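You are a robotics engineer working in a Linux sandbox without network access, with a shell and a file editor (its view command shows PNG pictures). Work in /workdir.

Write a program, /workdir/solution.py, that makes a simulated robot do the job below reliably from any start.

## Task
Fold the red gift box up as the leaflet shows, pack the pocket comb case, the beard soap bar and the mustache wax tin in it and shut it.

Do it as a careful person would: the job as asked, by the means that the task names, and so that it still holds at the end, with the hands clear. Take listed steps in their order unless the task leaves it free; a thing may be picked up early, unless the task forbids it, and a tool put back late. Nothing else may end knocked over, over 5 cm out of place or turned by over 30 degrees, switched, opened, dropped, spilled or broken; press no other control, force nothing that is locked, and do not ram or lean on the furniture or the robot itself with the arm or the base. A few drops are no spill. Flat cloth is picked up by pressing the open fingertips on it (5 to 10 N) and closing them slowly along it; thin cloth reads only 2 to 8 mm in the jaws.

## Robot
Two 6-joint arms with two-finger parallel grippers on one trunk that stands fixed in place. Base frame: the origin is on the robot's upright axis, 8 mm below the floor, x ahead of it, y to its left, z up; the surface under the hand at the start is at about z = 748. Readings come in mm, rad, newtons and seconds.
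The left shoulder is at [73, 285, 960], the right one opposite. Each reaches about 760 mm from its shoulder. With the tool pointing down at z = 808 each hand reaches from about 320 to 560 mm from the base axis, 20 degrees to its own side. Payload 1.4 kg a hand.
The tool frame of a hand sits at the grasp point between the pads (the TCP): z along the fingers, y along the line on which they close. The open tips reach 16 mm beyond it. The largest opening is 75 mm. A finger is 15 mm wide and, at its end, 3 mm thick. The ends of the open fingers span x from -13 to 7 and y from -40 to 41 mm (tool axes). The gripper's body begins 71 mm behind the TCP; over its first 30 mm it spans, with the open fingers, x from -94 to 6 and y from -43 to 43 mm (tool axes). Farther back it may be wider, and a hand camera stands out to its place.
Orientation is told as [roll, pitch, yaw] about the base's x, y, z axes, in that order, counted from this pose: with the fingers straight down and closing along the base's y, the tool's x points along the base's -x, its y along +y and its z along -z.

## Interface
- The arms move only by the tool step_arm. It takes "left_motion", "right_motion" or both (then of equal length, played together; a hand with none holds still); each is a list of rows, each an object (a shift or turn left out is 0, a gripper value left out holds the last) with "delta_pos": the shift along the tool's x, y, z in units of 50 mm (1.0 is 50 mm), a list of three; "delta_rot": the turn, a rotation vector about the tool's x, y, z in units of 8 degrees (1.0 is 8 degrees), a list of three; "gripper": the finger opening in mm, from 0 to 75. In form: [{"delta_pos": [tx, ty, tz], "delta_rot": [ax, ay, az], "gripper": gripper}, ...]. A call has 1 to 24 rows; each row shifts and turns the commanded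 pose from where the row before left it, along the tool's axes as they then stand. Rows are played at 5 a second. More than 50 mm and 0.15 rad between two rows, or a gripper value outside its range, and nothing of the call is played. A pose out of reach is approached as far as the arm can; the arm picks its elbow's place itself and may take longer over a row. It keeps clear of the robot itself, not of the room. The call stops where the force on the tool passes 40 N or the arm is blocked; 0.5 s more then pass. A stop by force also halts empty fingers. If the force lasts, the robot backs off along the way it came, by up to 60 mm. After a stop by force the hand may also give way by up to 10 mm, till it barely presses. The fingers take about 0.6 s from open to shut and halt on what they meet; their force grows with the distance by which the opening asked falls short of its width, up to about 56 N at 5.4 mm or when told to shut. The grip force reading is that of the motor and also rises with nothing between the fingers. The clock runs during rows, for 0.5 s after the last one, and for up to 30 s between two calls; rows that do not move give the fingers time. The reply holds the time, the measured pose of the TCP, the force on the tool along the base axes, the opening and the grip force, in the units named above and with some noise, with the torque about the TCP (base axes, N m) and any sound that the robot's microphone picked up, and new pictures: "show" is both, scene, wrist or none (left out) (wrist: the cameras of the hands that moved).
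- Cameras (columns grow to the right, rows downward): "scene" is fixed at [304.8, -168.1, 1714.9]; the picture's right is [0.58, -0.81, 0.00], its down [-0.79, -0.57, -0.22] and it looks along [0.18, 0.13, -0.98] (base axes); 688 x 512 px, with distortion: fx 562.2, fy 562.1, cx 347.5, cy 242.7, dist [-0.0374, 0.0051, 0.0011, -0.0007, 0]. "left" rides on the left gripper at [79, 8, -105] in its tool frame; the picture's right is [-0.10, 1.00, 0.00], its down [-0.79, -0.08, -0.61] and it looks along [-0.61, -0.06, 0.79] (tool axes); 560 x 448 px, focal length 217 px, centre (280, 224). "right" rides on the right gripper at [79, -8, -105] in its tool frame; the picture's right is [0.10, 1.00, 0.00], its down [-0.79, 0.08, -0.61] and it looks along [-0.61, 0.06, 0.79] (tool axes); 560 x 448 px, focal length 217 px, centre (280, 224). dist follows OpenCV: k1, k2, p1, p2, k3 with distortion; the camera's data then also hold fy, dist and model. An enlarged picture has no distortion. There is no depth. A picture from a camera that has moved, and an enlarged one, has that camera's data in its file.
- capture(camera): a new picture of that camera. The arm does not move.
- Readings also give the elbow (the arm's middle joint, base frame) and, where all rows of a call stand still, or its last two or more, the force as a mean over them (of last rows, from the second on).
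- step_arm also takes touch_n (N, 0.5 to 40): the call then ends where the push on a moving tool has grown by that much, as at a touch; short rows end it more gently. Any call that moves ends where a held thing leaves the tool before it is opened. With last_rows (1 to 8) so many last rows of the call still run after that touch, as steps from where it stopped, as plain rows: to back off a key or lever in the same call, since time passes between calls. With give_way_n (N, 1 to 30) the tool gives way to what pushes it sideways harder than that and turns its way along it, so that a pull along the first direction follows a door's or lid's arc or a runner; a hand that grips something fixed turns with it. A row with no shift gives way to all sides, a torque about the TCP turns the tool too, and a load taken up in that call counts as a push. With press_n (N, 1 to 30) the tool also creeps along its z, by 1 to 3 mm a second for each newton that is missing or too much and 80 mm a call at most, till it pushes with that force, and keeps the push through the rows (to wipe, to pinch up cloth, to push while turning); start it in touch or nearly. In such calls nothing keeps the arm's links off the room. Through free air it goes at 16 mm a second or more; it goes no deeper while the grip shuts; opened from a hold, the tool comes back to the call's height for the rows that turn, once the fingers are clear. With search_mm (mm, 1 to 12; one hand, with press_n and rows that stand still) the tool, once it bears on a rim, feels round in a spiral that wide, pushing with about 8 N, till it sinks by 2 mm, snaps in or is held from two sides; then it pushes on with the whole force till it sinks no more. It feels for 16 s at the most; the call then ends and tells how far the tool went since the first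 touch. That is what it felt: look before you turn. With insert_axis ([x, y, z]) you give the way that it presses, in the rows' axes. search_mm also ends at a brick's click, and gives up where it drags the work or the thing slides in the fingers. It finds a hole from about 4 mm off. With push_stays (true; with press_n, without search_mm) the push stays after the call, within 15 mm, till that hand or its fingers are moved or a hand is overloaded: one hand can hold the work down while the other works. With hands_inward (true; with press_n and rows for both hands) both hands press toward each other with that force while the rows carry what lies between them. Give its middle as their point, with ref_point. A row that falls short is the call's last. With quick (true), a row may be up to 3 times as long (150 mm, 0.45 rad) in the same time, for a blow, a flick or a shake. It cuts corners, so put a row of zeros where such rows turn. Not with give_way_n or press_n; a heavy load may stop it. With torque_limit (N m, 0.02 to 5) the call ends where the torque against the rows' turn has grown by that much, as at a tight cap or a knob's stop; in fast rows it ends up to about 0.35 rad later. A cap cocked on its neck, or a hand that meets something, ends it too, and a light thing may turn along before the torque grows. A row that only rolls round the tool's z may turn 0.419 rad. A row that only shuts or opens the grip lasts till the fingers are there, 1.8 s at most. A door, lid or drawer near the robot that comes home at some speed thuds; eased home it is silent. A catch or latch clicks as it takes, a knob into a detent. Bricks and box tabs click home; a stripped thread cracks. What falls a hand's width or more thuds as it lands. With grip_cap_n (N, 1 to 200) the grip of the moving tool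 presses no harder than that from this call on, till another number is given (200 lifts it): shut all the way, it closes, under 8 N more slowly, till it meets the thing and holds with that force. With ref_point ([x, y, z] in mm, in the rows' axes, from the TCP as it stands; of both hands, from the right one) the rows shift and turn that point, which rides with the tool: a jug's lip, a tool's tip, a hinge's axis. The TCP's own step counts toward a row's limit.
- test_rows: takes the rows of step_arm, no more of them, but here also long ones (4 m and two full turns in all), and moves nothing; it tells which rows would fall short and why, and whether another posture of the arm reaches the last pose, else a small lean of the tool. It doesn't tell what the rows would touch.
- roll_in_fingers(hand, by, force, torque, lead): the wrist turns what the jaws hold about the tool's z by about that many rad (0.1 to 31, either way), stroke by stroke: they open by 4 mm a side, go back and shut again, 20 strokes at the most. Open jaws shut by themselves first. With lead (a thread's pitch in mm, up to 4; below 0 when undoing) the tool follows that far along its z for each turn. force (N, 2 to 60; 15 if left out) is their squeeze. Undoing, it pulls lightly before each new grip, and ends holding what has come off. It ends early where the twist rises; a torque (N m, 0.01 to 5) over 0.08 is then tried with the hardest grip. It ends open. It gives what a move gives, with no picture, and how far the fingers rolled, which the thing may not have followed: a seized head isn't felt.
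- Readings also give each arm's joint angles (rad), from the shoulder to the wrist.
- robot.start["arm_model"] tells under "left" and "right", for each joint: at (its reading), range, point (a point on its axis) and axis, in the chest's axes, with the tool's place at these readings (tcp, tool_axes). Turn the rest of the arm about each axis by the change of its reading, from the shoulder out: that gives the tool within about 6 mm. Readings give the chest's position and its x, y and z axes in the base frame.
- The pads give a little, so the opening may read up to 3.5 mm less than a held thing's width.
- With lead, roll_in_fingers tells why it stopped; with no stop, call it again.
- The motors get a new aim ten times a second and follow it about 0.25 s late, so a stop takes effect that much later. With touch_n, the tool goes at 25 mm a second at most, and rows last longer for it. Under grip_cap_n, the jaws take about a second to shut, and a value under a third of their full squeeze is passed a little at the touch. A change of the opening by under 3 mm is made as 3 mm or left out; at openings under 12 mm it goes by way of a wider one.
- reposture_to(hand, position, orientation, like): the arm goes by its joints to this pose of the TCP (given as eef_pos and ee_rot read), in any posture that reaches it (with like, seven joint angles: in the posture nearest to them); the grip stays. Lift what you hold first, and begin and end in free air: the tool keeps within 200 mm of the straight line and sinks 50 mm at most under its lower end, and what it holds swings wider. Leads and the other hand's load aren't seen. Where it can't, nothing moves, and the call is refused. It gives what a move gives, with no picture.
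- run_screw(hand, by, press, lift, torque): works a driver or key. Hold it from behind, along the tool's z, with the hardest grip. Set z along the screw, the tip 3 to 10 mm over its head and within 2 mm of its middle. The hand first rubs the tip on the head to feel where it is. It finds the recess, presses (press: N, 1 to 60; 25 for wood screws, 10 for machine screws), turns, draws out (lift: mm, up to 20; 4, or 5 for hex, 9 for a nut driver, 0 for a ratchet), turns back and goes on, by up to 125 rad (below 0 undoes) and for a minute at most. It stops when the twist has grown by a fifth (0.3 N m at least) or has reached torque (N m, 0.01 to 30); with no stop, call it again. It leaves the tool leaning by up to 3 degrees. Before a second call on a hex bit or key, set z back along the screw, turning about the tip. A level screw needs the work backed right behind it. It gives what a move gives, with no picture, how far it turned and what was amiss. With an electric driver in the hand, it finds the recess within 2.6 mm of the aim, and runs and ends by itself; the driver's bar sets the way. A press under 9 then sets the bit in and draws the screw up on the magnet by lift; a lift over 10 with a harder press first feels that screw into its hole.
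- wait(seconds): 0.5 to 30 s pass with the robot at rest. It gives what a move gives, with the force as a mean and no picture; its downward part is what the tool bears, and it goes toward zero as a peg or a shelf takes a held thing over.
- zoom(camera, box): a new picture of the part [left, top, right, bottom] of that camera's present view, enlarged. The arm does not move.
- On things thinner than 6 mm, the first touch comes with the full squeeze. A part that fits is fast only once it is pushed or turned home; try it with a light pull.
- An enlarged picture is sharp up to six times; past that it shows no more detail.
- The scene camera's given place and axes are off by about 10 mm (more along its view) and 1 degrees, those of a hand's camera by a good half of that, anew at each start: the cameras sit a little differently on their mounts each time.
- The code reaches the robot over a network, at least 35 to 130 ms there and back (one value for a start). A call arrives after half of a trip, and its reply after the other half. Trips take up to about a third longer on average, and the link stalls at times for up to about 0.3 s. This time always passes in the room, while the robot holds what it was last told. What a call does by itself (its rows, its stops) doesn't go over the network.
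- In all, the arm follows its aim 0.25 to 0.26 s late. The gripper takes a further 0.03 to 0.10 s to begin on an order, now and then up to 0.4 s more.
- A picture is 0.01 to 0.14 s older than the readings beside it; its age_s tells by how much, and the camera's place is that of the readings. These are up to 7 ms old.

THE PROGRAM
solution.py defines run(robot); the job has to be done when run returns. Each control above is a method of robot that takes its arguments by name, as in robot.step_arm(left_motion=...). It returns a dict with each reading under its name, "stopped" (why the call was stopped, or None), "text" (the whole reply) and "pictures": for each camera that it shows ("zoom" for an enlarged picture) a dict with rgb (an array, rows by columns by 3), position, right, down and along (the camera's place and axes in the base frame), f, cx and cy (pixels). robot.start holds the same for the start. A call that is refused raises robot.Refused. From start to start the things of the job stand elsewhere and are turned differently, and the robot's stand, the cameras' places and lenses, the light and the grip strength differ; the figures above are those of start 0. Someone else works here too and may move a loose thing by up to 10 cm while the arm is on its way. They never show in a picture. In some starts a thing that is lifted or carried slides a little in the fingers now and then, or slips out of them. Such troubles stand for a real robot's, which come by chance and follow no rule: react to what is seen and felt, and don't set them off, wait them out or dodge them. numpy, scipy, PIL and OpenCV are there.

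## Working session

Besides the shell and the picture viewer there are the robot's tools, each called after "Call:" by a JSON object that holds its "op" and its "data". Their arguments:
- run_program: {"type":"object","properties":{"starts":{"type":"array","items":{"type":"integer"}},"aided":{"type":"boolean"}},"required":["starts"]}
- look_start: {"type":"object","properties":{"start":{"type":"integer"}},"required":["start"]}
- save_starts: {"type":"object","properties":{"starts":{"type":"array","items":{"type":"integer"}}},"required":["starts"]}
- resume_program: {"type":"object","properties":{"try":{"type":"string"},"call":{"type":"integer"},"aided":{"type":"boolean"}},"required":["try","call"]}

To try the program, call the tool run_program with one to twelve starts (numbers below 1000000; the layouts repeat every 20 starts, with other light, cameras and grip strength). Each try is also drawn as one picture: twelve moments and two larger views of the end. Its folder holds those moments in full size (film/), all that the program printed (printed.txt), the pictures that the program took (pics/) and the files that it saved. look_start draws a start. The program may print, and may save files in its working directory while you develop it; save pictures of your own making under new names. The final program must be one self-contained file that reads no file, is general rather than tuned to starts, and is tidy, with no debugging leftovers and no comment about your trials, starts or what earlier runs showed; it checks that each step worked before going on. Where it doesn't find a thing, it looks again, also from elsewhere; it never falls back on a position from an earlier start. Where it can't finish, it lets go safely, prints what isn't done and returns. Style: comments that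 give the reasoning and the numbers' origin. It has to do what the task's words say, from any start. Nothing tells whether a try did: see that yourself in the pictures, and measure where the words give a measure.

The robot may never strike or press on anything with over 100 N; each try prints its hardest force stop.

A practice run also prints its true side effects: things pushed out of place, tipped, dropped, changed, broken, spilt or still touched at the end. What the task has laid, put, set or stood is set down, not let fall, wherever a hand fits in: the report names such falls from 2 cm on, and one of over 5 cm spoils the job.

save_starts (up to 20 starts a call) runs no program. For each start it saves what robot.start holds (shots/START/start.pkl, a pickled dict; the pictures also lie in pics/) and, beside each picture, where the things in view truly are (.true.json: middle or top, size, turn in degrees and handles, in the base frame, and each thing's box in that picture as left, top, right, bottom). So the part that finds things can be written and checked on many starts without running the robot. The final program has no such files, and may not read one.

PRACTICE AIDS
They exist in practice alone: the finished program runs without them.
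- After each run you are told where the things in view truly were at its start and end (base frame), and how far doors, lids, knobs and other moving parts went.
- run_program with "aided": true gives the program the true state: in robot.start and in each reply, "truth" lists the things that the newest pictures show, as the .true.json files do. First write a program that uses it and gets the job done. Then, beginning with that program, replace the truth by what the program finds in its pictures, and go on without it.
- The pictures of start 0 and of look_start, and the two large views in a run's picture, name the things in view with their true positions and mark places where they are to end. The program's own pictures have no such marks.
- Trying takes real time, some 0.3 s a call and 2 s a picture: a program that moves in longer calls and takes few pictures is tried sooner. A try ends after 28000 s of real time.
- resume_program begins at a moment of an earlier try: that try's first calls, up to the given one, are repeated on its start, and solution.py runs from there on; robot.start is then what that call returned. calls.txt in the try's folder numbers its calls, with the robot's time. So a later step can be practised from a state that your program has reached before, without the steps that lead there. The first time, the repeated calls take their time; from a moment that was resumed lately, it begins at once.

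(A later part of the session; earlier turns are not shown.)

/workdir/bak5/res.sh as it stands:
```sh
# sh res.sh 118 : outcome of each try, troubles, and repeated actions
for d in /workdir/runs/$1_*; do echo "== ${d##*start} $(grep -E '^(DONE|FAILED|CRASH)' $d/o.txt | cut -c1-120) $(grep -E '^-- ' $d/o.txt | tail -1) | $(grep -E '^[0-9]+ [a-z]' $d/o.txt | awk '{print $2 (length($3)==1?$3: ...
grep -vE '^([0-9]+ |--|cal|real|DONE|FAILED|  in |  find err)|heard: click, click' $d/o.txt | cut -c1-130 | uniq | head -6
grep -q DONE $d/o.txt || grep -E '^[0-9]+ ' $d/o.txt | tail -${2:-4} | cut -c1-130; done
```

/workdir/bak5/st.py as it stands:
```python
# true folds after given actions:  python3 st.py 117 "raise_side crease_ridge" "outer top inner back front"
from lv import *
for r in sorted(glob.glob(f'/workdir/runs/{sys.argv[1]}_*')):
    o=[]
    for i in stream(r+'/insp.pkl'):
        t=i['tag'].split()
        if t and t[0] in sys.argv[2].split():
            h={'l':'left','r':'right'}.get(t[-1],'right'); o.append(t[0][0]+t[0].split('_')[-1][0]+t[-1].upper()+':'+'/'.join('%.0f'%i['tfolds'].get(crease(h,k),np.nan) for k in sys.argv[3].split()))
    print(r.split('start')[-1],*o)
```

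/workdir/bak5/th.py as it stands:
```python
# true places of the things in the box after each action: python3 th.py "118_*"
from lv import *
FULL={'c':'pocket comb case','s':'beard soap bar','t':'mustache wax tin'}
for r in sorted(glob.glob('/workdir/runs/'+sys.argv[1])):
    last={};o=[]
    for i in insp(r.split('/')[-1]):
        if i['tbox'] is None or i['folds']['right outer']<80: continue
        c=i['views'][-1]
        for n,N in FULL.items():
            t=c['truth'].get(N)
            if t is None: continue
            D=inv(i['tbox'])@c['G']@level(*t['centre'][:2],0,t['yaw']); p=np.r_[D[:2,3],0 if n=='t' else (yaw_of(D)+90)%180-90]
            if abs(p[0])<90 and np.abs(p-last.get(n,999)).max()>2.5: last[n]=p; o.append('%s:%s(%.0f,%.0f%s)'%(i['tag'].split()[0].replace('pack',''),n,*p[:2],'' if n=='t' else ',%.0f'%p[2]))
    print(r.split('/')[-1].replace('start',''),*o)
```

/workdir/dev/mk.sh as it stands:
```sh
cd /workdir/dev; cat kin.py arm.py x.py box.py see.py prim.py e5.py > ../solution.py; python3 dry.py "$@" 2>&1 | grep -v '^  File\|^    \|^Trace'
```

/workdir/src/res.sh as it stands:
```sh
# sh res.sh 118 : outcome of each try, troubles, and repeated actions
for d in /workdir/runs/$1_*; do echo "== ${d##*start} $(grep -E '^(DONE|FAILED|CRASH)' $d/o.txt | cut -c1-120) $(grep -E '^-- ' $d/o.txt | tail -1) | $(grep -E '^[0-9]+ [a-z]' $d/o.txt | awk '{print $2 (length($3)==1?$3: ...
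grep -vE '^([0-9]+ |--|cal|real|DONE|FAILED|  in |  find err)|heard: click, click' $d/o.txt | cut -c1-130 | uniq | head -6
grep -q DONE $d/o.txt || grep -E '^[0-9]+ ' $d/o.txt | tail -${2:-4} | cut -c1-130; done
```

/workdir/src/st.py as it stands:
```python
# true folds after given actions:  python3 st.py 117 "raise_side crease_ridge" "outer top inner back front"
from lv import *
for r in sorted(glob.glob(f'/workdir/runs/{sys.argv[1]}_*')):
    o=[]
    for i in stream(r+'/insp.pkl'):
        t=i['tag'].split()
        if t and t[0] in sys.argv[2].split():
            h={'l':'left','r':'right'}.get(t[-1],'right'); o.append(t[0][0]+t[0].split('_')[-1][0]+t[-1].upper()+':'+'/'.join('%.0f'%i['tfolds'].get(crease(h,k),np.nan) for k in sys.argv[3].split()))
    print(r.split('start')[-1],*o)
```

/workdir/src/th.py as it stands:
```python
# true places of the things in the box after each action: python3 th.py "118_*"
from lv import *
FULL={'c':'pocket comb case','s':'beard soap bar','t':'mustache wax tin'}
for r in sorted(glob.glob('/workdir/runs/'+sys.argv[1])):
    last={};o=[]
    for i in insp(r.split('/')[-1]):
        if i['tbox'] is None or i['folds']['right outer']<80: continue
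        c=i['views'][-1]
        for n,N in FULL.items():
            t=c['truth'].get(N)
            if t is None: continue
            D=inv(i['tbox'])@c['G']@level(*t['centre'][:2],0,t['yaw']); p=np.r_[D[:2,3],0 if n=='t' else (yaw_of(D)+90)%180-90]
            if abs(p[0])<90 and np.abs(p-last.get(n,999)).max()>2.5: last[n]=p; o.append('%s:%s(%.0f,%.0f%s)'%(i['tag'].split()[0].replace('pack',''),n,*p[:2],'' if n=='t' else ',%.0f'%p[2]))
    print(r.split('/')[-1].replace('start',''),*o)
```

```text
truly, parts that move: red gift box left outer wall turns from 90 (shut) to 0 (open) degrees: -0 at the start, -0.1 to 90.5 on the way, 89.6 at the end; red gift box left wall top turns from 90 (shut) to 0 (open) degrees: 0 at the start, -0.5 to 103.2 on the way, 96.1 at the end; red gift box left inner wall turns from 90 (shut) to 0 (open) degrees: 0 at the start, -0.4 to 104.3 on the way, 84.2 at the end; red gift box left back ear turns from 90 (shut) to 0 (open) degrees: 0 at the start, -27.6 to 159.3 on the way, 89.5 at the end; red gift box left front ear turns from 90 (shut) to 0 (open) degrees: -0 at the start, -29.6 to 157.5 on the way, 89.5 at the end; red gift box back wall turns from 90 (shut) to 0 (open) degrees: -0 at the start, -0 to 152.6 on the way, 91 at the end; red gift box left lid wing turns from 90 (shut) to 0 (open) degrees: 0 at the start, -0.2 to 161.3 on the way, 95.5 at the end; red gift box front wall turns from 90 (shut) to 0 (open) degrees: 0 at the start, 0 to 153.5 on the way, 89.4 at the end

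start 48: the program ran to its end; ended at 1706 s after 1001 calls; force stops 0; side effects: none; picture: runs/124_start48/film.png
truly, at the start (base frame, mm): red gift box middle [429.0, -61.0, 732.0], turned -110.0 degrees; pocket comb case middle [557.0, -470.0, 739.0], turned -111.0 degrees; red gift box inside top [433.0, -62.0, 733.0], turned -110.0 degrees; beard soap bar middle [263.0, -482.0, 740.0], turned 108.0 degrees; mustache wax tin middle [470.0, 219.0, 740.0], turned 149.0 degrees; red gift box right inner wall middle [369.0, -230.0, 732.0], turned to 0.0 degrees (shut 90.0, open 0.0); red gift box right wall top middle [379.0, -201.0, 732.0], turned to 0.0 degrees (shut 90.0, open 0.0); red gift box right front ear middle [313.0, -137.0, 732.0], turned to -0.0 degrees (shut 90.0, open 0.0); red gift box right outer wall middle [390.0, -172.0, 732.0], turned to -0.0 degrees (shut 90.0, open 0.0); red gift box right back ear middle [470.0, -193.0, 732.0], turned to 0.0 degrees (shut 90.0, open 0.0); red gift box front wall middle [349.0, -33.0, 732.0], turned to 0.0 degrees (shut 90.0, open 0.0); red gift box right lid wing middle [555.0, -214.0, 732.0], turned to 0.0 degrees (shut 90.0, open 0.0); red gift box back wall middle [509.0, -90.0, 732.0], turned to -0.0 degrees (shut 90.0, open 0.0); red gift box left inner wall middle [489.0, 108.0, 732.0], turned to 0.0 degrees (shut 90.0, open 0.0); red gift box left front ear middle [387.0, 71.0, 732.0], turned to -0.0 degrees (shut 90.0, open 0.0); red gift box left wall top middle [479.0, 79.0, 732.0], turned to 0.0 degrees (shut 90.0, open 0.0)
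truly, at the end (base frame, mm): red gift box middle [398.0, -2.0, 732.0], turned -92.0 degrees; red gift box inside top [402.0, -2.0, 733.0], turned -92.0 degrees; mustache wax tin middle [419.0, 43.0, 742.0], turned -121.0 degrees; red gift box left wall top middle [400.0, 84.0, 790.0], turned to 92.7 degrees (shut 90.0, open 0.0); red gift box right wall top middle [396.0, -88.0, 790.0], turned to 88.0 degrees (shut 90.0, open 0.0); red gift box left front ear middle [369.0, 85.0, 760.0], turned to 89.5 degrees (shut 90.0, open 0.0); red gift box left outer wall middle [400.0, 86.0, 761.0], turned to 89.5 degrees (shut 90.0, open 0.0); red gift box right outer wall middle [395.0, -91.0, 761.0], turned to 89.6 degrees (shut 90.0, open 0.0); red gift box left lid wing middle [399.0, 78.0, 766.0], turned to 89.0 degrees (shut 90.0, open 0.0); red gift box left inner wall middle [400.0, 81.0, 761.0], turned to 86.6 degrees (shut 90.0, open 0.0); red gift box right inner wall middle [396.0, -86.0, 762.0], turned to 91.9 degrees (shut 90.0, open 0.0); red gift box right lid wing middle [395.0, -80.0, 766.0], turned to 94.1 degrees (shut 90.0, open 0.0); red gift box left back ear middle [431.0, 83.0, 759.0], turned to 89.5 degrees (shut 90.0, open 0.0); red gift box right back ear middle [426.0, -89.0, 759.0], turned to 89.5 degrees (shut 90.0, open 0.0); red gift box lid middle [398.0, -2.0, 788.0], turned to 91.1 degrees (shut 90.0, open 0.0); red gift box front wall middle [342.0, 0.0, 761.0], turned to 89.3 degrees (shut 90.0, open 0.0)
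truly, parts that move: red gift box right inner wall turns from 90 (shut) to 0 (open) degrees: 0 at the start, 0 to 110.7 on the way, 91.9 at the end; red gift box right wall top turns from 90 (shut) to 0 (open) degrees: 0 at the start, -0.7 to 102.5 on the way, 88 at the end; red gift box right front ear turns from 90 (shut) to 0 (open) degrees: -0 at the start, -37.7 to 155.7 on the way, 89.5 at the end; red gift box right outer wall turns from 90 (shut) to 0 (open) degrees: -0 at the start, -0.9 to 90.5 on the way, 89.6 at the end; red gift box right back ear turns from 90 (shut) to 0 (open) degrees: 0 at the start, -27.6 to 160.9 on the way, 89.5 at the end; red gift box front wall turns from 90 (shut) to 0 (open) degrees: 0 at the start, 0 to 155 on the way, 89.3 at the end; red gift box right lid wing turns from 90 (shut) to 0 (open) degrees: 0 at the start, 0 to 159 on the way, 94.1 at the end; red gift box back wall turns from 90 (shut) to 0 (open) degrees: -0 at the start, -0 to 151.4 on the way, 91.1 at the end

start 50: the program ran to its end; ended at 1957 s after 1139 calls; force stops 0; side effects: none; picture: runs/124_start50/film.png
truly, at the start (base frame, mm): red gift box middle [346.0, 60.0, 749.0], turned -110.0 degrees; pocket comb case middle [451.0, -203.0, 756.0], turned -157.0 degrees; red gift box inside top [350.0, 59.0, 750.0], turned -110.0 degrees; beard soap bar middle [345.0, -346.0, 757.0], turned -72.0 degrees; mustache wax tin middle [405.0, 336.0, 757.0], turned -1.0 degrees; red gift box right inner wall middle [285.0, -108.0, 749.0], turned to 0.0 degrees (shut 90.0, open 0.0); red gift box right back ear middle [387.0, -72.0, 749.0], turned to 0.0 degrees (shut 90.0, open 0.0); red gift box right wall top middle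 [295.0, -79.0, 749.0], turned to 0.0 degrees (shut 90.0, open 0.0); red gift box right outer wall middle [306.0, -50.0, 749.0], turned to -0.0 degrees (shut 90.0, open 0.0); red gift box right lid wing middle [472.0, -94.0, 749.0], turned to 0.0 degrees (shut 90.0, open 0.0); red gift box left front ear middle [306.0, 193.0, 749.0], turned to -0.0 degrees (shut 90.0, open 0.0); red gift box front wall middle [267.0, 89.0, 749.0], turned to 0.0 degrees (shut 90.0, open 0.0); red gift box left outer wall middle [387.0, 171.0, 749.0], turned to -0.0 degrees (shut 90.0, open 0.0); red gift box left wall top middle [398.0, 200.0, 749.0], turned to 0.0 degrees (shut 90.0, open 0.0); red gift box left inner wall middle [408.0, 229.0, 749.0], turned to 0.0 degrees (shut 90.0, open 0.0); red gift box right front ear middle [230.0, -15.0, 749.0], turned to -0.0 degrees (shut 90.0, open 0.0)
truly, at the end (base frame, mm): red gift box middle [398.0, -1.0, 749.0], turned -89.0 degrees; pocket comb case middle [371.0, -10.0, 758.0], turned -92.0 degrees; red gift box inside top [402.0, 0.0, 750.0], turned -89.0 degrees; mustache wax tin middle [418.0, 45.0, 759.0], turned 60.0 degrees; red gift box left wall top middle [396.0, 86.0, 807.0], turned to 96.4 degrees (shut 90.0, open 0.0); red gift box right wall top middle [400.0, -87.0, 807.0], turned to 88.2 degrees (shut 90.0, open 0.0); red gift box left front ear middle [365.0, 85.0, 777.0], turned to 89.5 degrees (shut 90.0, open 0.0); red gift box left outer wall middle [396.0, 88.0, 778.0], turned to 89.6 degrees (shut 90.0, open 0.0); red gift box left lid wing middle [396.0, 80.0, 783.0], turned to 89.0 degrees (shut 90.0, open 0.0); red gift box left inner wall middle [396.0, 83.0, 778.0], turned to 83.9 degrees (shut 90.0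, open 0.0); red gift box right outer wall middle [400.0, -89.0, 778.0], turned to 89.6 degrees (shut 90.0, open 0.0); red gift box right lid wing middle [399.0, -80.0, 783.0], turned to 92.3 degrees (shut 90.0, open 0.0); red gift box left back ear middle [427.0, 86.0, 776.0], turned to 89.5 degrees (shut 90.0, open 0.0); red gift box right back ear middle [431.0, -86.0, 776.0], turned to 89.5 degrees (shut 90.0, open 0.0); red gift box lid middle [398.0, -1.0, 805.0], turned to 91.2 degrees (shut 90.0, open 0.0); red gift box front wall middle [342.0, -2.0, 778.0], turned to 89.4 degrees (shut 90.0, open 0.0)
truly, parts that move: red gift box right inner wall turns from 90 (shut) to 0 (open) degrees: 0 at the start, 0 to 95.4 on the way, 91.7 at the end; red gift box right back ear turns from 90 (shut) to 0 (open) degrees: 0 at the start, -31.1 to 158.2 on the way, 89.5 at the end; red gift box right wall top turns from 90 (shut) to 0 (open) degrees: 0 at the start, -0.2 to 103.2 on the way, 88.2 at the end; red gift box right outer wall turns from 90 (shut) to 0 (open) degrees: -0 at the start, -2.5 to 90.5 on the way, 89.6 at the end; red gift box right lid wing turns from 90 (shut) to 0 (open) degrees: 0 at the start, -1.3 to 156.2 on the way, 92.3 at the end; red gift box left front ear turns from 90 (shut) to 0 (open) degrees: -0 at the start, -30.9 to 155.1 on the way, 89.5 at the end; red gift box front wall turns from 90 (shut) to 0 (open) degrees: 0 at the start, 0 to 153.8 on the way, 89.4 at the end; red gift box left outer wall turns from 90 (shut) to 0 (open) degrees: -0 at the start, -0.1 to 90.5 on the way, 89.6 at the end

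start 53: the program ran to its end; ended at 1822 s after 1099 calls; force stops 0; side effects: none; picture: runs/124_start53/film.png
truly, at the start (base frame, mm): red gift box middle [328.0, 72.0, 750.0], turned -101.0 degrees; pocket comb case middle [502.0, -202.0, 757.0], turned 141.0 degrees; red gift box inside top [331.0, 71.0, 751.0], turned -101.0 degrees; beard soap bar middle [301.0, -310.0, 758.0], turned 112.0 degrees; mustache wax tin middle [292.0, 377.0, 758.0], turned 29.0 degrees; red gift box left outer wall middle [349.0, 188.0, 750.0], turned to -0.0 degrees (shut 90.0, open 0.0); red gift box right inner wall middle [295.0, -104.0, 750.0], turned to 0.0 degrees (shut 90.0, open 0.0); red gift box left wall top middle [355.0, 218.0, 750.0], turned to 0.0 degrees (shut 90.0, open 0.0); red gift box right wall top middle [300.0, -74.0, 750.0], turned to 0.0 degrees (shut 90.0, open 0.0); red gift box left inner wall middle [360.0, 249.0, 750.0], turned to 0.0 degrees (shut 90.0, open 0.0); red gift box left front ear middle [266.0, 196.0, 750.0], turned to -0.0 degrees (shut 90.0, open 0.0); red gift box right outer wall middle [306.0, -43.0, 750.0], turned to -0.0 degrees (shut 90.0, open 0.0); red gift box left back ear middle [430.0, 166.0, 750.0], turned to 0.0 degrees (shut 90.0, open 0.0); red gift box right back ear middle [389.0, -52.0, 750.0], turned to 0.0 degrees (shut 90.0, open 0.0); red gift box right front ear middle [225.0, -21.0, 750.0], turned to -0.0 degrees (shut 90.0, open 0.0); red gift box front wall middle [244.0, 88.0, 750.0], turned to 0.0 degrees (shut 90.0, open 0.0)
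truly, at the end (base frame, mm): red gift box middle [395.0, -2.0, 750.0], turned -92.0 degrees; pocket comb case middle [368.0, -10.0, 759.0], turned -95.0 degrees; red gift box inside top [399.0, -3.0, 751.0], turned -92.0 degrees; mustache wax tin middle [426.0, 42.0, 760.0], turned -63.0 degrees; red gift box left wall top middle [399.0, 84.0, 808.0], turned to 95.9 degrees (shut 90.0, open 0.0); red gift box right wall top middle [391.0, -89.0, 808.0], turned to 88.0 degrees (shut 90.0, open 0.0); red gift box left front ear middle [367.0, 85.0, 778.0], turned to 89.5 degrees (shut 90.0, open 0.0); red gift box left outer wall middle [399.0, 86.0, 779.0], turned to 89.6 degrees (shut 90.0, open 0.0); red gift box right outer wall middle [391.0, -91.0, 779.0], turned to 89.6 degrees (shut 90.0, open 0.0); red gift box left inner wall middle [399.0, 81.0, 779.0], turned to 84.3 degrees (shut 90.0, open 0.0); red gift box left lid wing middle [398.0, 76.0, 784.0], turned to 92.8 degrees (shut 90.0, open 0.0); red gift box right inner wall middle [391.0, -86.0, 780.0], turned to 91.9 degrees (shut 90.0, open 0.0); red gift box right lid wing middle [391.0, -82.0, 784.0], turned to 92.0 degrees (shut 90.0, open 0.0); red gift box right back ear middle [422.0, -90.0, 777.0], turned to 89.5 degrees (shut 90.0, open 0.0); red gift box left back ear middle [429.0, 82.0, 777.0], turned to 89.5 degrees (shut 90.0, open 0.0); red gift box lid middle [395.0, -2.0, 806.0], turned to 91.0 degrees (shut 90.0, open 0.0)
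truly, parts that move: red gift box left outer wall turns from 90 (shut) to 0 (open) degrees: -0 at the start, -0.1 to 90.5 on the way, 89.6 at the end; red gift box right inner wall turns from 90 (shut) to 0 (open) degrees: 0 at the start, 0 to 104.1 on the way, 91.9 at the end; red gift box left wall top turns from 90 (shut) to 0 (open) degrees: 0 at the start, -0.6 to 103.3 on the way, 95.9 at the end; red gift box right wall top turns from 90 (shut) to 0 (open) degrees: 0 at the start, -0.2 to 103.3 on the way, 88 at the end; red gift box left inner wall turns from 90 (shut) to 0 (open) degrees: 0 at the start, 0 to 94.9 on the way, 84.3 at the end; red gift box left front ear turns from 90 (shut) to 0 (open) degrees: -0 at the start, -41.1 to 158.1 on the way, 89.5 at the end; red gift box right outer wall turns from 90 (shut) to 0 (open) degrees: -0 at the start, -0.4 to 90.5 on the way, 89.6 at the end; red gift box left back ear turns from 90 (shut) to 0 (open) degrees: 0 at the start, -28.1 to 157.7 on the way, 89.5 at the end

start 55: the program ran to its end; ended at 2014 s after 1177 calls; force stops 0; side effects: none; picture: runs/124_start55/film.png
truly, at the start (base frame, mm): red gift box middle [421.0, 48.0, 746.0], turned 8.0 degrees; pocket comb case middle [533.0, -148.0, 753.0], turned 154.0 degrees; red gift box inside top [420.0, 52.0, 747.0], turned 8.0 degrees; beard soap bar middle [408.0, -253.0, 755.0], turned -169.0 degrees; mustache wax tin middle [220.0, 203.0, 754.0], turned 91.0 degrees; red gift box left back ear middle [300.0, 115.0, 746.0], turned to 0.0 degrees (shut 90.0, open 0.0); red gift box left lid wing middle [296.0, 203.0, 746.0], turned to 0.0 degrees (shut 90.0, open 0.0); red gift box left outer wall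 middle [304.0, 32.0, 746.0], turned to -0.0 degrees (shut 90.0, open 0.0); red gift box left wall top middle [273.0, 27.0, 746.0], turned to 0.0 degrees (shut 90.0, open 0.0); red gift box back wall middle [409.0, 132.0, 746.0], turned to -0.0 degrees (shut 90.0, open 0.0); red gift box left inner wall middle [243.0, 23.0, 746.0], turned to 0.0 degrees (shut 90.0, open 0.0); red gift box lid middle [397.0, 215.0, 746.0], turned to -0.0 degrees (shut 90.0, open 0.0); red gift box left front ear middle [323.0, -50.0, 746.0], turned to -0.0 degrees (shut 90.0, open 0.0); red gift box tuck flap middle [386.0, 295.0, 746.0], turned to -0.0 degrees (shut 90.0, open 0.0); red gift box front wall middle [433.0, -36.0, 746.0], turned to 0.0 degrees (shut 90.0, open 0.0); red gift box right back ear middle [519.0, 146.0, 746.0], turned to 0.0 degrees (shut 90.0, open 0.0)
truly, at the end (base frame, mm): red gift box middle [387.0, -12.0, 746.0], turned -96.0 degrees; pocket comb case middle [365.0, -17.0, 755.0], turned -90.0 degrees; red gift box inside top [391.0, -13.0, 747.0], turned -96.0 degrees; red gift box right wall top middle [378.0, -98.0, 804.0], turned to 88.3 degrees (shut 90.0, open 0.0); red gift box left wall top middle [395.0, 74.0, 804.0], turned to 96.5 degrees (shut 90.0, open 0.0); red gift box right front ear middle [347.0, -95.0, 774.0], turned to 89.5 degrees (shut 90.0, open 0.0); red gift box right outer wall middle [378.0, -100.0, 775.0], turned to 89.6 degrees (shut 90.0, open 0.0); red gift box left outer wall middle [395.0, 76.0, 775.0], turned to 89.6 degrees (shut 90.0, open 0.0); red gift box right lid wing middle [378.0, -92.0, 780.0], turned to 90.8 degrees (shut 90.0, open 0.0); red gift box left lid wing middle [393.0, 67.0, 781.0], turned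 to 91.3 degrees (shut 90.0, open 0.0); red gift box left inner wall middle [395.0, 71.0, 775.0], turned to 83.8 degrees (shut 90.0, open 0.0); red gift box right back ear middle [409.0, -101.0, 773.0], turned to 89.5 degrees (shut 90.0, open 0.0); red gift box left back ear middle [426.0, 70.0, 773.0], turned to 89.5 degrees (shut 90.0, open 0.0); red gift box lid middle [387.0, -12.0, 802.0], turned to 91.0 degrees (shut 90.0, open 0.0); red gift box front wall middle [331.0, -7.0, 775.0], turned to 89.2 degrees (shut 90.0, open 0.0); red gift box tuck flap middle [333.0, -7.0, 774.0], turned to 88.6 degrees (shut 90.0, open 0.0)
truly, parts that move: red gift box left back ear turns from 90 (shut) to 0 (open) degrees: 0 at the start, -28.6 to 158.9 on the way, 89.5 at the end; red gift box left lid wing turns from 90 (shut) to 0 (open) degrees: 0 at the start, -0.1 to 154.4 on the way, 91.3 at the end; red gift box left outer wall turns from 90 (shut) to 0 (open) degrees: -0 at the start, -0 to 90.6 on the way, 89.6 at the end; red gift box left wall top turns from 90 (shut) to 0 (open) degrees: 0 at the start, -1.3 to 103.1 on the way, 96.5 at the end; red gift box back wall turns from 90 (shut) to 0 (open) degrees: -0 at the start, -0 to 152.9 on the way, 91.2 at the end; red gift box left inner wall turns from 90 (shut) to 0 (open) degrees: 0 at the start, 0 to 94 on the way, 83.8 at the end; red gift box lid turns from 90 (shut) to 0 (open) degrees: -0 at the start, -3.6 to 91 on the way, 91 at the end; red gift box left front ear turns from 90 (shut) to 0 (open) degrees: -0 at the start, -27.5 to 156.8 on the way, 89.5 at the end

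start 56: the program ran to its end; ended at 1971 s after 1175 calls; force stops 0; side effects: none; picture: runs/124_start56/film.png
truly, at the start (base frame, mm): red gift box middle [409.0, -161.0, 736.0], turned -93.0 degrees; pocket comb case middle [537.0, -378.0, 743.0], turned -38.0 degrees; red gift box inside top [413.0, -161.0, 737.0], turned -93.0 degrees; beard soap bar middle [374.0, -323.0, 747.0], turned -62.0 degrees; mustache wax tin middle [380.0, 244.0, 744.0], turned -89.0 degrees; red gift box left front ear middle [332.0, -46.0, 736.0], turned to -0.0 degrees (shut 90.0, open 0.0); red gift box left wall top middle [417.0, -12.0, 736.0], turned to 0.0 degrees (shut 90.0, open 0.0); red gift box left inner wall middle [419.0, 19.0, 736.0], turned to 0.0 degrees (shut 90.0, open 0.0); red gift box left outer wall middle [416.0, -43.0, 736.0], turned to -0.0 degrees (shut 90.0, open 0.0); red gift box front wall middle [325.0, -156.0, 736.0], turned to 0.0 degrees (shut 90.0, open 0.0); red gift box right front ear middle [320.0, -266.0, 736.0], turned to -0.0 degrees (shut 90.0, open 0.0); red gift box right inner wall middle [399.0, -340.0, 736.0], turned to 0.0 degrees (shut 90.0, open 0.0); red gift box right wall top middle [401.0, -309.0, 736.0], turned to 0.0 degrees (shut 90.0, open 0.0); red gift box right outer wall middle [403.0, -278.0, 736.0], turned to -0.0 degrees (shut 90.0, open 0.0); red gift box left back ear middle [498.0, -55.0, 736.0], turned to 0.0 degrees (shut 90.0, open 0.0); red gift box right back ear middle [486.0, -275.0, 736.0], turned to -0.0 degrees (shut 90.0, open 0.0)
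truly, at the end (base frame, mm): red gift box middle [397.0, 7.0, 736.0], turned -90.0 degrees; pocket comb case middle [383.0, -7.0, 745.0], turned 96.0 degrees; red gift box inside top [401.0, 7.0, 737.0], turned -90.0 degrees; mustache wax tin middle [426.0, 56.0, 746.0], turned -15.0 degrees; red gift box left wall top middle [397.0, 94.0, 794.0], turned to 95.5 degrees (shut 90.0, open 0.0); red gift box right wall top middle [398.0, -79.0, 794.0], turned to 95.6 degrees (shut 90.0, open 0.0); red gift box left front ear middle [365.0, 93.0, 764.0], turned to 89.6 degrees (shut 90.0, open 0.0); red gift box left outer wall middle [397.0, 96.0, 765.0], turned to 89.6 degrees (shut 90.0, open 0.0); red gift box left inner wall middle [397.0, 91.0, 765.0], turned to 84.5 degrees (shut 90.0, open 0.0); red gift box right outer wall middle [398.0, -81.0, 765.0], turned to 89.6 degrees (shut 90.0, open 0.0); red gift box right lid wing middle [397.0, -72.0, 770.0], turned to 91.9 degrees (shut 90.0, open 0.0); red gift box left back ear middle [428.0, 94.0, 763.0], turned to 89.8 degrees (shut 90.0, open 0.0); red gift box right back ear middle [429.0, -79.0, 763.0], turned to 89.5 degrees (shut 90.0, open 0.0); red gift box lid middle [397.0, 7.0, 792.0], turned to 91.2 degrees (shut 90.0, open 0.0); red gift box front wall middle [341.0, 7.0, 765.0], turned to 89.3 degrees (shut 90.0, open 0.0); red gift box tuck flap middle [343.0, 7.0, 764.0], turned to 88.4 degrees (shut 90.0, open 0.0)
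truly, parts that move: red gift box left front ear turns from 90 (shut) to 0 (open) degrees: -0 at the start, -34.7 to 157.4 on the way, 89.6 at the end; red gift box left wall top turns from 90 (shut) to 0 (open) degrees: 0 at the start, -1 to 101 on the way, 95.5 at the end; red gift box left inner wall turns from 90 (shut) to 0 (open) degrees: 0 at the start, 0 to 110.1 on the way, 84.5 at the end; red gift box left outer wall turns from 90 (shut) to 0 (open) degrees: -0 at the start, -0.1 to 90.5 on the way, 89.6 at the end; red gift box front wall turns from 90 (shut) to 0 (open) degrees: 0 at the start, 0 to 154.6 on the way, 89.3 at the end; red gift box right front ear turns from 90 (shut) to 0 (open) degrees: -0 at the start, -36.3 to 155.5 on the way, 89.5 at the end; red gift box right inner wall turns from 90 (shut) to 0 (open) degrees: 0 at the start, -0.2 to 110.4 on the way, 84.4 at the end; red gift box right wall top turns from 90 (shut) to 0 (open) degrees: 0 at the start, -0.8 to 103.5 on the way, 95.6 at the end

start 57: the program ran to its end; ended at 2046 s after 1263 calls; force stops 0; side effects: none; picture: runs/124_start57/film.png
truly, at the start (base frame, mm): red gift box middle [336.0, 39.0, 748.0], turned -112.0 degrees; pocket comb case middle [525.0, -216.0, 755.0], turned 118.0 degrees; red gift box inside top [340.0, 38.0, 749.0], turned -112.0 degrees; beard soap bar middle [420.0, -346.0, 757.0], turned 29.0 degrees; mustache wax tin middle [486.0, 344.0, 756.0], turned 87.0 degrees; red gift box right inner wall middle [268.0, -127.0, 748.0], turned to 0.0 degrees (shut 90.0, open 0.0); red gift box right wall top middle [280.0, -99.0, 748.0], turned to 0.0 degrees (shut 90.0, open 0.0); red gift box right outer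 wall middle [292.0, -70.0, 748.0], turned to -0.0 degrees (shut 90.0, open 0.0); red gift box right back ear middle [372.0, -95.0, 748.0], turned to 0.0 degrees (shut 90.0, open 0.0); red gift box front wall middle [257.0, 71.0, 748.0], turned to 0.0 degrees (shut 90.0, open 0.0); red gift box left front ear middle [300.0, 173.0, 748.0], turned to -0.0 degrees (shut 90.0, open 0.0); red gift box right front ear middle [217.0, -32.0, 748.0], turned to -0.0 degrees (shut 90.0, open 0.0); red gift box right lid wing middle [456.0, -119.0, 748.0], turned to 0.0 degrees (shut 90.0, open 0.0); red gift box left outer wall middle [380.0, 148.0, 748.0], turned to -0.0 degrees (shut 90.0, open 0.0); red gift box back wall middle [415.0, 7.0, 748.0], turned to -0.0 degrees (shut 90.0, open 0.0); red gift box left wall top middle [392.0, 177.0, 748.0], turned to 0.0 degrees (shut 90.0, open 0.0)
truly, at the end (base frame, mm): red gift box middle [405.0, -4.0, 748.0], turned -91.0 degrees; pocket comb case middle [387.0, -16.0, 757.0], turned -91.0 degrees; red gift box inside top [409.0, -4.0, 749.0], turned -91.0 degrees; mustache wax tin middle [432.0, 38.0, 758.0], turned 168.0 degrees; red gift box left wall top middle [407.0, 82.0, 806.0], turned to 95.9 degrees (shut 90.0, open 0.0); red gift box right wall top middle [403.0, -90.0, 807.0], turned to 87.8 degrees (shut 90.0, open 0.0); red gift box left front ear middle [375.0, 83.0, 776.0], turned to 89.5 degrees (shut 90.0, open 0.0); red gift box left outer wall middle [407.0, 85.0, 778.0], turned to 89.6 degrees (shut 90.0, open 0.0); red gift box right outer wall middle [403.0, -92.0, 778.0], turned to 89.6 degrees (shut 90.0, open 0.0); red gift box left inner wall middle [407.0, 80.0, 777.0], turned to 84.4 degrees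 (shut 90.0, open 0.0); red gift box right lid wing middle [403.0, -84.0, 783.0], turned to 88.8 degrees (shut 90.0, open 0.0); red gift box left back ear middle [438.0, 82.0, 775.0], turned to 89.6 degrees (shut 90.0, open 0.0); red gift box right back ear middle [434.0, -91.0, 775.0], turned to 89.5 degrees (shut 90.0, open 0.0); red gift box lid middle [405.0, -4.0, 804.0], turned to 91.1 degrees (shut 90.0, open 0.0); red gift box front wall middle [349.0, -3.0, 777.0], turned to 89.3 degrees (shut 90.0, open 0.0); red gift box tuck flap middle [351.0, -3.0, 776.0], turned to 88.5 degrees (shut 90.0, open 0.0)
truly, parts that move: red gift box right inner wall turns from 90 (shut) to 0 (open) degrees: 0 at the start, -0.2 to 108.9 on the way, 92.1 at the end; red gift box right wall top turns from 90 (shut) to 0 (open) degrees: 0 at the start, -0.3 to 103.5 on the way, 87.8 at the end; red gift box right outer wall turns from 90 (shut) to 0 (open) degrees: -0 at the start, -2.5 to 90.4 on the way, 89.6 at the end; red gift box right back ear turns from 90 (shut) to 0 (open) degrees: 0 at the start, -31.9 to 155.6 on the way, 89.5 at the end; red gift box front wall turns from 90 (shut) to 0 (open) degrees: 0 at the start, 0 to 153.9 on the way, 89.3 at the end; red gift box left front ear turns from 90 (shut) to 0 (open) degrees: -0 at the start, -31.5 to 154.9 on the way, 89.5 at the end; red gift box right front ear turns from 90 (shut) to 0 (open) degrees: -0 at the start, -33.4 to 157 on the way, 89.5 at the end; red gift box right lid wing turns from 90 (shut) to 0 (open) degrees: 0 at the start, -0.5 to 150.5 on the way, 88.8 at the end

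start 59: the program ran to its end; ended at 1988 s after 1229 calls; force stops 0; side effects: none; picture: runs/124_start59/film.png
truly, at the start (base frame, mm): red gift box middle [467.0, -38.0, 740.0], turned -26.0 degrees; pocket comb case middle [472.0, -350.0, 747.0], turned 34.0 degrees; red gift box inside top [468.0, -34.0, 741.0], turned -26.0 degrees; beard soap bar middle [339.0, -330.0, 749.0], turned -79.0 degrees; mustache wax tin middle [354.0, 196.0, 748.0], turned -78.0 degrees; red gift box left inner wall middle [305.0, 41.0, 740.0], turned to 0.0 degrees (shut 90.0, open 0.0); red gift box left wall top middle [333.0, 28.0, 740.0], turned to 0.0 degrees (shut 90.0, open 0.0); red gift box left outer wall middle [361.0, 14.0, 740.0], turned to -0.0 degrees (shut 90.0, open 0.0); red gift box left front ear middle [331.0, -64.0, 740.0], turned to -0.0 degrees (shut 90.0, open 0.0); red gift box left back ear middle [404.0, 86.0, 740.0], turned to 0.0 degrees (shut 90.0, open 0.0); red gift box front wall middle [429.0, -114.0, 740.0], turned to 0.0 degrees (shut 90.0, open 0.0); red gift box right front ear middle [529.0, -161.0, 740.0], turned to -0.0 degrees (shut 90.0, open 0.0); red gift box left lid wing middle [450.0, 160.0, 740.0], turned to 0.0 degrees (shut 90.0, open 0.0); red gift box back wall middle [504.0, 39.0, 740.0], turned to -0.0 degrees (shut 90.0, open 0.0); red gift box right outer wall middle [572.0, -89.0, 740.0], turned to -0.0 degrees (shut 90.0, open 0.0); red gift box lid middle [541.0, 114.0, 740.0], turned to -0.0 degrees (shut 90.0, open 0.0)
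truly, at the end (base frame, mm): red gift box middle [387.0, -2.0, 740.0], turned -91.0 degrees; red gift box inside top [391.0, -3.0, 741.0], turned -91.0 degrees; mustache wax tin middle [410.0, 42.0, 750.0], turned -19.0 degrees; red gift box right wall top middle [386.0, -89.0, 798.0], turned to 89.2 degrees (shut 90.0, open 0.0); red gift box left wall top middle [389.0, 84.0, 798.0], turned to 96.3 degrees (shut 90.0, open 0.0); red gift box left front ear middle [357.0, 84.0, 768.0], turned to 89.5 degrees (shut 90.0, open 0.0); red gift box right front ear middle [354.0, -88.0, 768.0], turned to 89.5 degrees (shut 90.0, open 0.0); red gift box left outer wall middle [389.0, 86.0, 770.0], turned to 89.6 degrees (shut 90.0, open 0.0); red gift box right outer wall middle [386.0, -91.0, 770.0], turned to 89.5 degrees (shut 90.0, open 0.0); red gift box left lid wing middle [388.0, 78.0, 775.0], turned to 89.1 degrees (shut 90.0, open 0.0); red gift box left inner wall middle [389.0, 81.0, 769.0], turned to 84.0 degrees (shut 90.0, open 0.0); red gift box right lid wing middle [385.0, -82.0, 775.0], turned to 90.7 degrees (shut 90.0, open 0.0); red gift box right inner wall middle [386.0, -86.0, 770.0], turned to 90.1 degrees (shut 90.0, open 0.0); red gift box left back ear middle [420.0, 83.0, 767.0], turned to 89.5 degrees (shut 90.0, open 0.0); red gift box lid middle [387.0, -2.0, 796.0], turned to 91.1 degrees (shut 90.0, open 0.0); red gift box front wall middle [331.0, -1.0, 769.0], turned to 89.3 degrees (shut 90.0, open 0.0)
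truly, parts that move: red gift box left inner wall turns from 90 (shut) to 0 (open) degrees: 0 at the start, 0 to 110.2 on the way, 84 at the end; red gift box left wall top turns from 90 (shut) to 0 (open) degrees: 0 at the start, -0.9 to 102.2 on the way, 96.3 at the end; red gift box left outer wall turns from 90 (shut) to 0 (open) degrees: -0 at the start, -0.2 to 90.5 on the way, 89.6 at the end; red gift box left front ear turns from 90 (shut) to 0 (open) degrees: -0 at the start, -25.9 to 157.6 on the way, 89.5 at the end; red gift box left back ear turns from 90 (shut) to 0 (open) degrees: 0 at the start, -27.6 to 154.5 on the way, 89.5 at the end; red gift box front wall turns from 90 (shut) to 0 (open) degrees: 0 at the start, 0 to 151.5 on the way, 89.3 at the end; red gift box right front ear turns from 90 (shut) to 0 (open) degrees: -0 at the start, -27.6 to 155.8 on the way, 89.5 at the end; red gift box left lid wing turns from 90 (shut) to 0 (open) degrees: 0 at the start, -0.1 to 150.9 on the way, 89.1 at the end

start 54: the program ran to its end; ended at 1901 s after 1156 calls; force stops 0; side effects: none; picture: runs/124_start54/film.png
truly, at the start (base frame, mm): red gift box middle [298.0, -159.0, 744.0], turned -97.0 degrees; pocket comb case middle [478.0, -444.0, 751.0], turned 73.0 degrees; red gift box inside top [302.0, -160.0, 745.0], turned -97.0 degrees; beard soap bar middle [292.0, -422.0, 752.0], turned 68.0 degrees; mustache wax tin middle [326.0, 195.0, 752.0], turned -111.0 degrees; red gift box left wall top middle [315.0, -11.0, 744.0], turned to 0.0 degrees (shut 90.0, open 0.0); red gift box left inner wall middle [318.0, 19.0, 744.0], turned to 0.0 degrees (shut 90.0, open 0.0); red gift box left outer wall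 middle [311.0, -42.0, 744.0], turned to -0.0 degrees (shut 90.0, open 0.0); red gift box left front ear middle [228.0, -40.0, 744.0], turned to -0.0 degrees (shut 90.0, open 0.0); red gift box left back ear middle [393.0, -59.0, 744.0], turned to 0.0 degrees (shut 90.0, open 0.0); red gift box front wall middle [214.0, -149.0, 744.0], turned to 0.0 degrees (shut 90.0, open 0.0); red gift box right inner wall middle [278.0, -338.0, 744.0], turned to 0.0 degrees (shut 90.0, open 0.0); red gift box right wall top middle [281.0, -307.0, 744.0], turned to 0.0 degrees (shut 90.0, open 0.0); red gift box right outer wall middle [285.0, -276.0, 744.0], turned to -0.0 degrees (shut 90.0, open 0.0); red gift box back wall middle [383.0, -169.0, 744.0], turned to -0.0 degrees (shut 90.0, open 0.0); red gift box right back ear middle [368.0, -278.0, 744.0], turned to 0.0 degrees (shut 90.0, open 0.0)
truly, at the end (base frame, mm): red gift box middle [385.0, 7.0, 744.0], turned -90.0 degrees; red gift box inside top [389.0, 7.0, 745.0], turned -90.0 degrees; mustache wax tin middle [410.0, 50.0, 754.0], turned -21.0 degrees; red gift box right wall top middle [385.0, -79.0, 802.0], turned to 88.4 degrees (shut 90.0, open 0.0); red gift box left wall top middle [385.0, 93.0, 802.0], turned to 95.7 degrees (shut 90.0, open 0.0); red gift box left front ear middle [354.0, 93.0, 771.0], turned to 89.6 degrees (shut 90.0, open 0.0); red gift box right outer wall middle [385.0, -81.0, 773.0], turned to 89.6 degrees (shut 90.0, open 0.0); red gift box right lid wing middle [384.0, -73.0, 778.0], turned to 88.8 degrees (shut 90.0, open 0.0); red gift box left outer wall middle [385.0, 96.0, 773.0], turned to 89.6 degrees (shut 90.0, open 0.0); red gift box left inner wall middle [385.0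, 91.0, 773.0], turned to 84.4 degrees (shut 90.0, open 0.0); red gift box left lid wing middle [385.0, 86.0, 778.0], turned to 92.8 degrees (shut 90.0, open 0.0); red gift box left back ear middle [416.0, 93.0, 771.0], turned to 89.9 degrees (shut 90.0, open 0.0); red gift box lid middle [385.0, 7.0, 800.0], turned to 91.2 degrees (shut 90.0, open 0.0); red gift box front wall middle [329.0, 7.0, 772.0], turned to 89.3 degrees (shut 90.0, open 0.0); red gift box tuck flap middle [331.0, 7.0, 772.0], turned to 88.4 degrees (shut 90.0, open 0.0); red gift box back wall middle [441.0, 7.0, 773.0], turned to 91.0 degrees (shut 90.0, open 0.0)
truly, parts that move: red gift box left wall top turns from 90 (shut) to 0 (open) degrees: 0 at the start, -0.2 to 102.6 on the way, 95.7 at the end; red gift box left inner wall turns from 90 (shut) to 0 (open) degrees: 0 at the start, 0 to 99.5 on the way, 84.4 at the end; red gift box left outer wall turns from 90 (shut) to 0 (open) degrees: -0 at the start, -0.6 to 90.5 on the way, 89.6 at the end; red gift box left front ear turns from 90 (shut) to 0 (open) degrees: -0 at the start, -45.8 to 157.1 on the way, 89.6 at the end; red gift box left back ear turns from 90 (shut) to 0 (open) degrees: 0 at the start, -28.7 to 161.8 on the way, 89.9 at the end; red gift box front wall turns from 90 (shut) to 0 (open) degrees: 0 at the start, 0 to 157 on the way, 89.3 at the end; red gift box right inner wall turns from 90 (shut) to 0 (open) degrees: 0 at the start, -0.4 to 107.7 on the way, 91.7 at the end; red gift box right wall top turns from 90 (shut) to 0 (open) degrees: 0 at the start, -0.4 to 103.6 on the way, 88.4 at the end

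start 63: the program ran to its end; ended at 1972 s after 1222 calls; force stops 0; side effects: none; picture: runs/124_start63/film.png
truly, at the start (base frame, mm): red gift box middle [444.0, 45.0, 746.0], turned 85.0 degrees; pocket comb case middle [342.0, -272.0, 753.0], turned 20.0 degrees; red gift box inside top [440.0, 46.0, 747.0], turned 85.0 degrees; beard soap bar middle [235.0, -166.0, 754.0], turned -73.0 degrees; mustache wax tin middle [283.0, 230.0, 754.0], turned 34.0 degrees; red gift box right lid wing middle [283.0, 162.0, 746.0], turned to 0.0 degrees (shut 90.0, open 0.0); red gift box lid middle [276.0, 61.0, 746.0], turned to -0.0 degrees (shut 90.0, open 0.0); red gift box right back ear middle [371.0, 163.0, 746.0], turned to 0.0 degrees (shut 90.0, open 0.0); red gift box back wall middle [359.0, 53.0, 746.0], turned to -0.0 degrees (shut 90.0, open 0.0); red gift box tuck flap middle [195.0, 68.0, 746.0], turned to -0.0 degrees (shut 90.0, open 0.0); red gift box left back ear middle [351.0, -57.0, 746.0], turned to 0.0 degrees (shut 90.0, open 0.0); red gift box left lid wing middle [265.0, -40.0, 746.0], turned to 0.0 degrees (shut 90.0, open 0.0); red gift box right outer wall middle [455.0, 162.0, 746.0], turned to -0.0 degrees (shut 90.0, open 0.0); red gift box left inner wall middle [428.0, -134.0, 746.0], turned to 0.0 degrees (shut 90.0, open 0.0); red gift box left wall top middle [430.0, -103.0, 746.0], turned to 0.0 degrees (shut 90.0, open 0.0); red gift box right wall top middle [457.0, 193.0, 746.0], turned to 0.0 degrees (shut 90.0, open 0.0)
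truly, at the end (base frame, mm): red gift box middle [384.0, -3.0, 746.0], turned -89.0 degrees; red gift box inside top [388.0, -3.0, 747.0], turned -89.0 degrees; mustache wax tin middle [403.0, 40.0, 756.0], turned -138.0 degrees; red gift box right wall top middle [385.0, -90.0, 804.0], turned to 87.8 degrees (shut 90.0, open 0.0); red gift box left wall top middle [383.0, 83.0, 804.0], turned to 94.1 degrees (shut 90.0, open 0.0); red gift box right front ear middle [353.0, -90.0, 773.0], turned to 89.5 degrees (shut 90.0, open 0.0); red gift box right outer wall middle [385.0, -92.0, 775.0], turned to 89.6 degrees (shut 90.0, open 0.0); red gift box left front ear middle [351.0, 82.0, 773.0], turned to 89.6 degrees (shut 90.0, open 0.0); red gift box right lid wing middle [384.0, -83.0, 780.0], turned to 89.9 degrees (shut 90.0, open 0.0); red gift box right inner wall middle [385.0, -87.0, 775.0], turned to 92.2 degrees (shut 90.0, open 0.0); red gift box left outer wall middle [383.0, 85.0, 775.0], turned to 89.6 degrees (shut 90.0, open 0.0); red gift box left inner wall middle [383.0, 80.0, 775.0], turned to 86.1 degrees (shut 90.0, open 0.0); red gift box left lid wing middle [382.0, 76.0, 780.0], turned to 90.7 degrees (shut 90.0, open 0.0); red gift box right back ear middle [415.0, -89.0, 773.0], turned to 89.5 degrees (shut 90.0, open 0.0); red gift box left back ear middle [414.0, 83.0, 773.0], turned to 90.0 degrees (shut 90.0, open 0.0); red gift box lid middle [384.0, -3.0, 802.0], turned to 91.1 degrees (shut 90.0, open 0.0)
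truly, parts that move: red gift box right lid wing turns from 90 (shut) to 0 (open) degrees: 0 at the start, -1.3 to 152.2 on the way, 89.9 at the end; red gift box lid turns from 90 (shut) to 0 (open) degrees: -0 at the start, -4.4 to 91.1 on the way, 91.1 at the end; red gift box right back ear turns from 90 (shut) to 0 (open) degrees: 0 at the start, -34.4 to 160.7 on the way, 89.5 at the end; red gift box back wall turns from 90 (shut) to 0 (open) degrees: -0 at the start, -0 to 153.8 on the way, 91 at the end; red gift box tuck flap turns from 90 (shut) to 0 (open) degrees: -0 at the start, -1.1 to 130.5 on the way, 88.4 at the end; red gift box left back ear turns from 90 (shut) to 0 (open) degrees: 0 at the start, -32.3 to 162.4 on the way, 90 at the end; red gift box left lid wing turns from 90 (shut) to 0 (open) degrees: 0 at the start, -0.1 to 153.6 on the way, 90.7 at the end; red gift box right outer wall turns from 90 (shut) to 0 (open) degrees: -0 at the start, -0.4 to 90.5 on the way, 89.6 at the end
```

```bash
cd /workdir/src; export OMP_NUM_THREADS=1; sh res.sh 124; python3 th.py "124*"; python3 st.py 124 press_lid lid | tr '\n' ' '
```

```text
== 40 DONE -- shut_lid 1114 | 
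== 41 DONE -- shut_lid 1086 | 
== 44 DONE -- shut_lid 1185 | 
== 48 DONE -- shut_lid 1000 | packcx2 
pack the comb case: the comb case had to be drawn within reach
== 50 DONE -- shut_lid 1138 | 
== 53 DONE -- shut_lid 1098 | 
== 54 DONE -- shut_lid 1155 | packcx3 
pack the comb case: the comb case is no longer where it was
pack the comb case: the comb case had to be drawn within reach
== 55 DONE -- shut_lid 1176 | put_asidewx2 
move the wax tin aside: the wax tin had to be drawn within reach
== 56 DONE -- shut_lid 1174 | put_asidewx3 ease_inwardwx3 
move the wax tin aside: the wax tin is no longer where it was
  !! 107 put_aside:18 stopped in row 6 (left hand): the held thing left the tool
move the wax tin aside: stopped in row 6 (left hand): the held thing left the tool; the commanded pose is now the measured one
== 57 DONE -- shut_lid 1262 | packwx5 
pack the wax tin: the wax tin is no longer where it was
pack the wax tin: the wax tin is not in the jaws
== 59 DONE -- shut_lid 1228 | put_asidewx2 packwx2 fold_tuckrx2 
  !! 125 put_aside:18 stopped in row 11 (left hand): the held thing left the tool
move the wax tin aside: stopped in row 11 (left hand): the held thing left the tool; the commanded pose is now the measured one
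pack the wax tin: the wax tin is no longer where it was
== 63 DONE -- shut_lid 1221 | put_asidesx2 dragx6 packwx2 
move the soap bar aside: the soap bar had to be drawn within reach
  !! 1030 pack:10 stopped in row 7 (left hand): the held thing left the tool
pack the wax tin: stopped in row 7 (left hand): the held thing left the tool; the commanded pose is now the measured one
124_40 :c(13,-25,-5) :c(13,-28,-6) :s(24,24,2) :s(27,24,4) :t(-48,23) ease_inward:c(13,-18,-5) ease_inward:t(-49,26) ease_inward:t(-39,24)
124_41 :c(12,-15,-3) :c(12,-18,-3) :s(25,32,-0) :t(-48,27) ease_inward:t(-38,27) fold_wing:c(9,-20,-2)
124_44 :c(12,-19,-2) :c(9,-28,-7) :s(27,26,0) :s(33,28,3) :t(-42,22)
124_48 :c(12,-26,-0) :c(11,-29,-2) :s(26,26,-1) :s(30,26,2) :t(-45,20)
124_50 :c(12,-22,-2) :c(11,-27,-3) :s(28,26,1) :s(32,28,0) :t(-45,23) fold_tuck:t(-45,20)
124_53 :c(10,-27,-0) :s(27,23,1) :t(-45,28) fold_tuck:s(30,24,1) lower_lid:c(8,-28,-3)
124_54 :c(11,-20,-1) :c(10,-24,-4) :s(29,25,1) :t(-43,24)
124_55 :c(13,-28,6) :c(12,-31,4) :s(26,23,2) :c(8,-32,3) :s(30,24,2) :t(-47,27) ease_inward:c(6,-21,6)
124_56 :c(13,-10,3) :s(24,31,-1) :c(13,-15,7) :s(27,32,-0) :t(-52,27) ease_inward:t(-49,28)
124_57 :c(14,-14,-3) :s(28,27,-0) :c(13,-17,0) :t(-43,26)
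124_59 :c(10,-24,-2) :c(9,-27,-4) :s(25,24,2) :s(28,24,3) :t(-45,21)
124_63 :c(19,-22,7) :c(18,-29,3) :s(30,27,-0) :c(15,-29,2) :t(-43,18) tuck_in:s(33,29,-1)
40 plR:91 41 plR:91 44 plR:91 48 plR:91 50 plR:91 53 plR:91 54 plR:91 55 plR:91 56 plR:91 57 plR:91 59 plR:91 63 plR:91 
```

```bash
cd /workdir/src; ls; cat mk.sh; wc -l p*.py; ls /workdir
```

```text
dev.py
dry.py
e.py
ed.py
ev.py
lv.py
mg.py
mk.sh
p1_base.py
p2_arm.py
p3_box.py
p4a_see.py
p4b_measure.py
p4c_things.py
p5_bench.py
p6_fold.py
p7_pack.py
p8_job.py
res.sh
sim.py
st.py
t.py
th.py
tk.sh
tm.py
tt.py
x.py
# sh mk.sh [python lines appended]  -> dev build;  FINAL=1 sh mk.sh -> final build
cd /workdir/src; cat p[0-9]*.py > ../solution.py
[ -n "$FINAL" ] || { cat dev.py >> ../solution.py; echo "$*" >> ../solution.py; }
python3 -m py_compile ../solution.py
   125 p1_base.py
   249 p2_arm.py
   149 p3_box.py
   248 p4a_see.py
   165 p4b_measure.py
    70 p4c_things.py
   207 p5_bench.py
   442 p6_fold.py
   249 p7_pack.py
   195 p8_job.py
  2099 total
__pycache__
bak
bak2
bak3
bak4
bak5
dev
dev_bak094
pics
runs
shots
solution.py
src
start0
v
```

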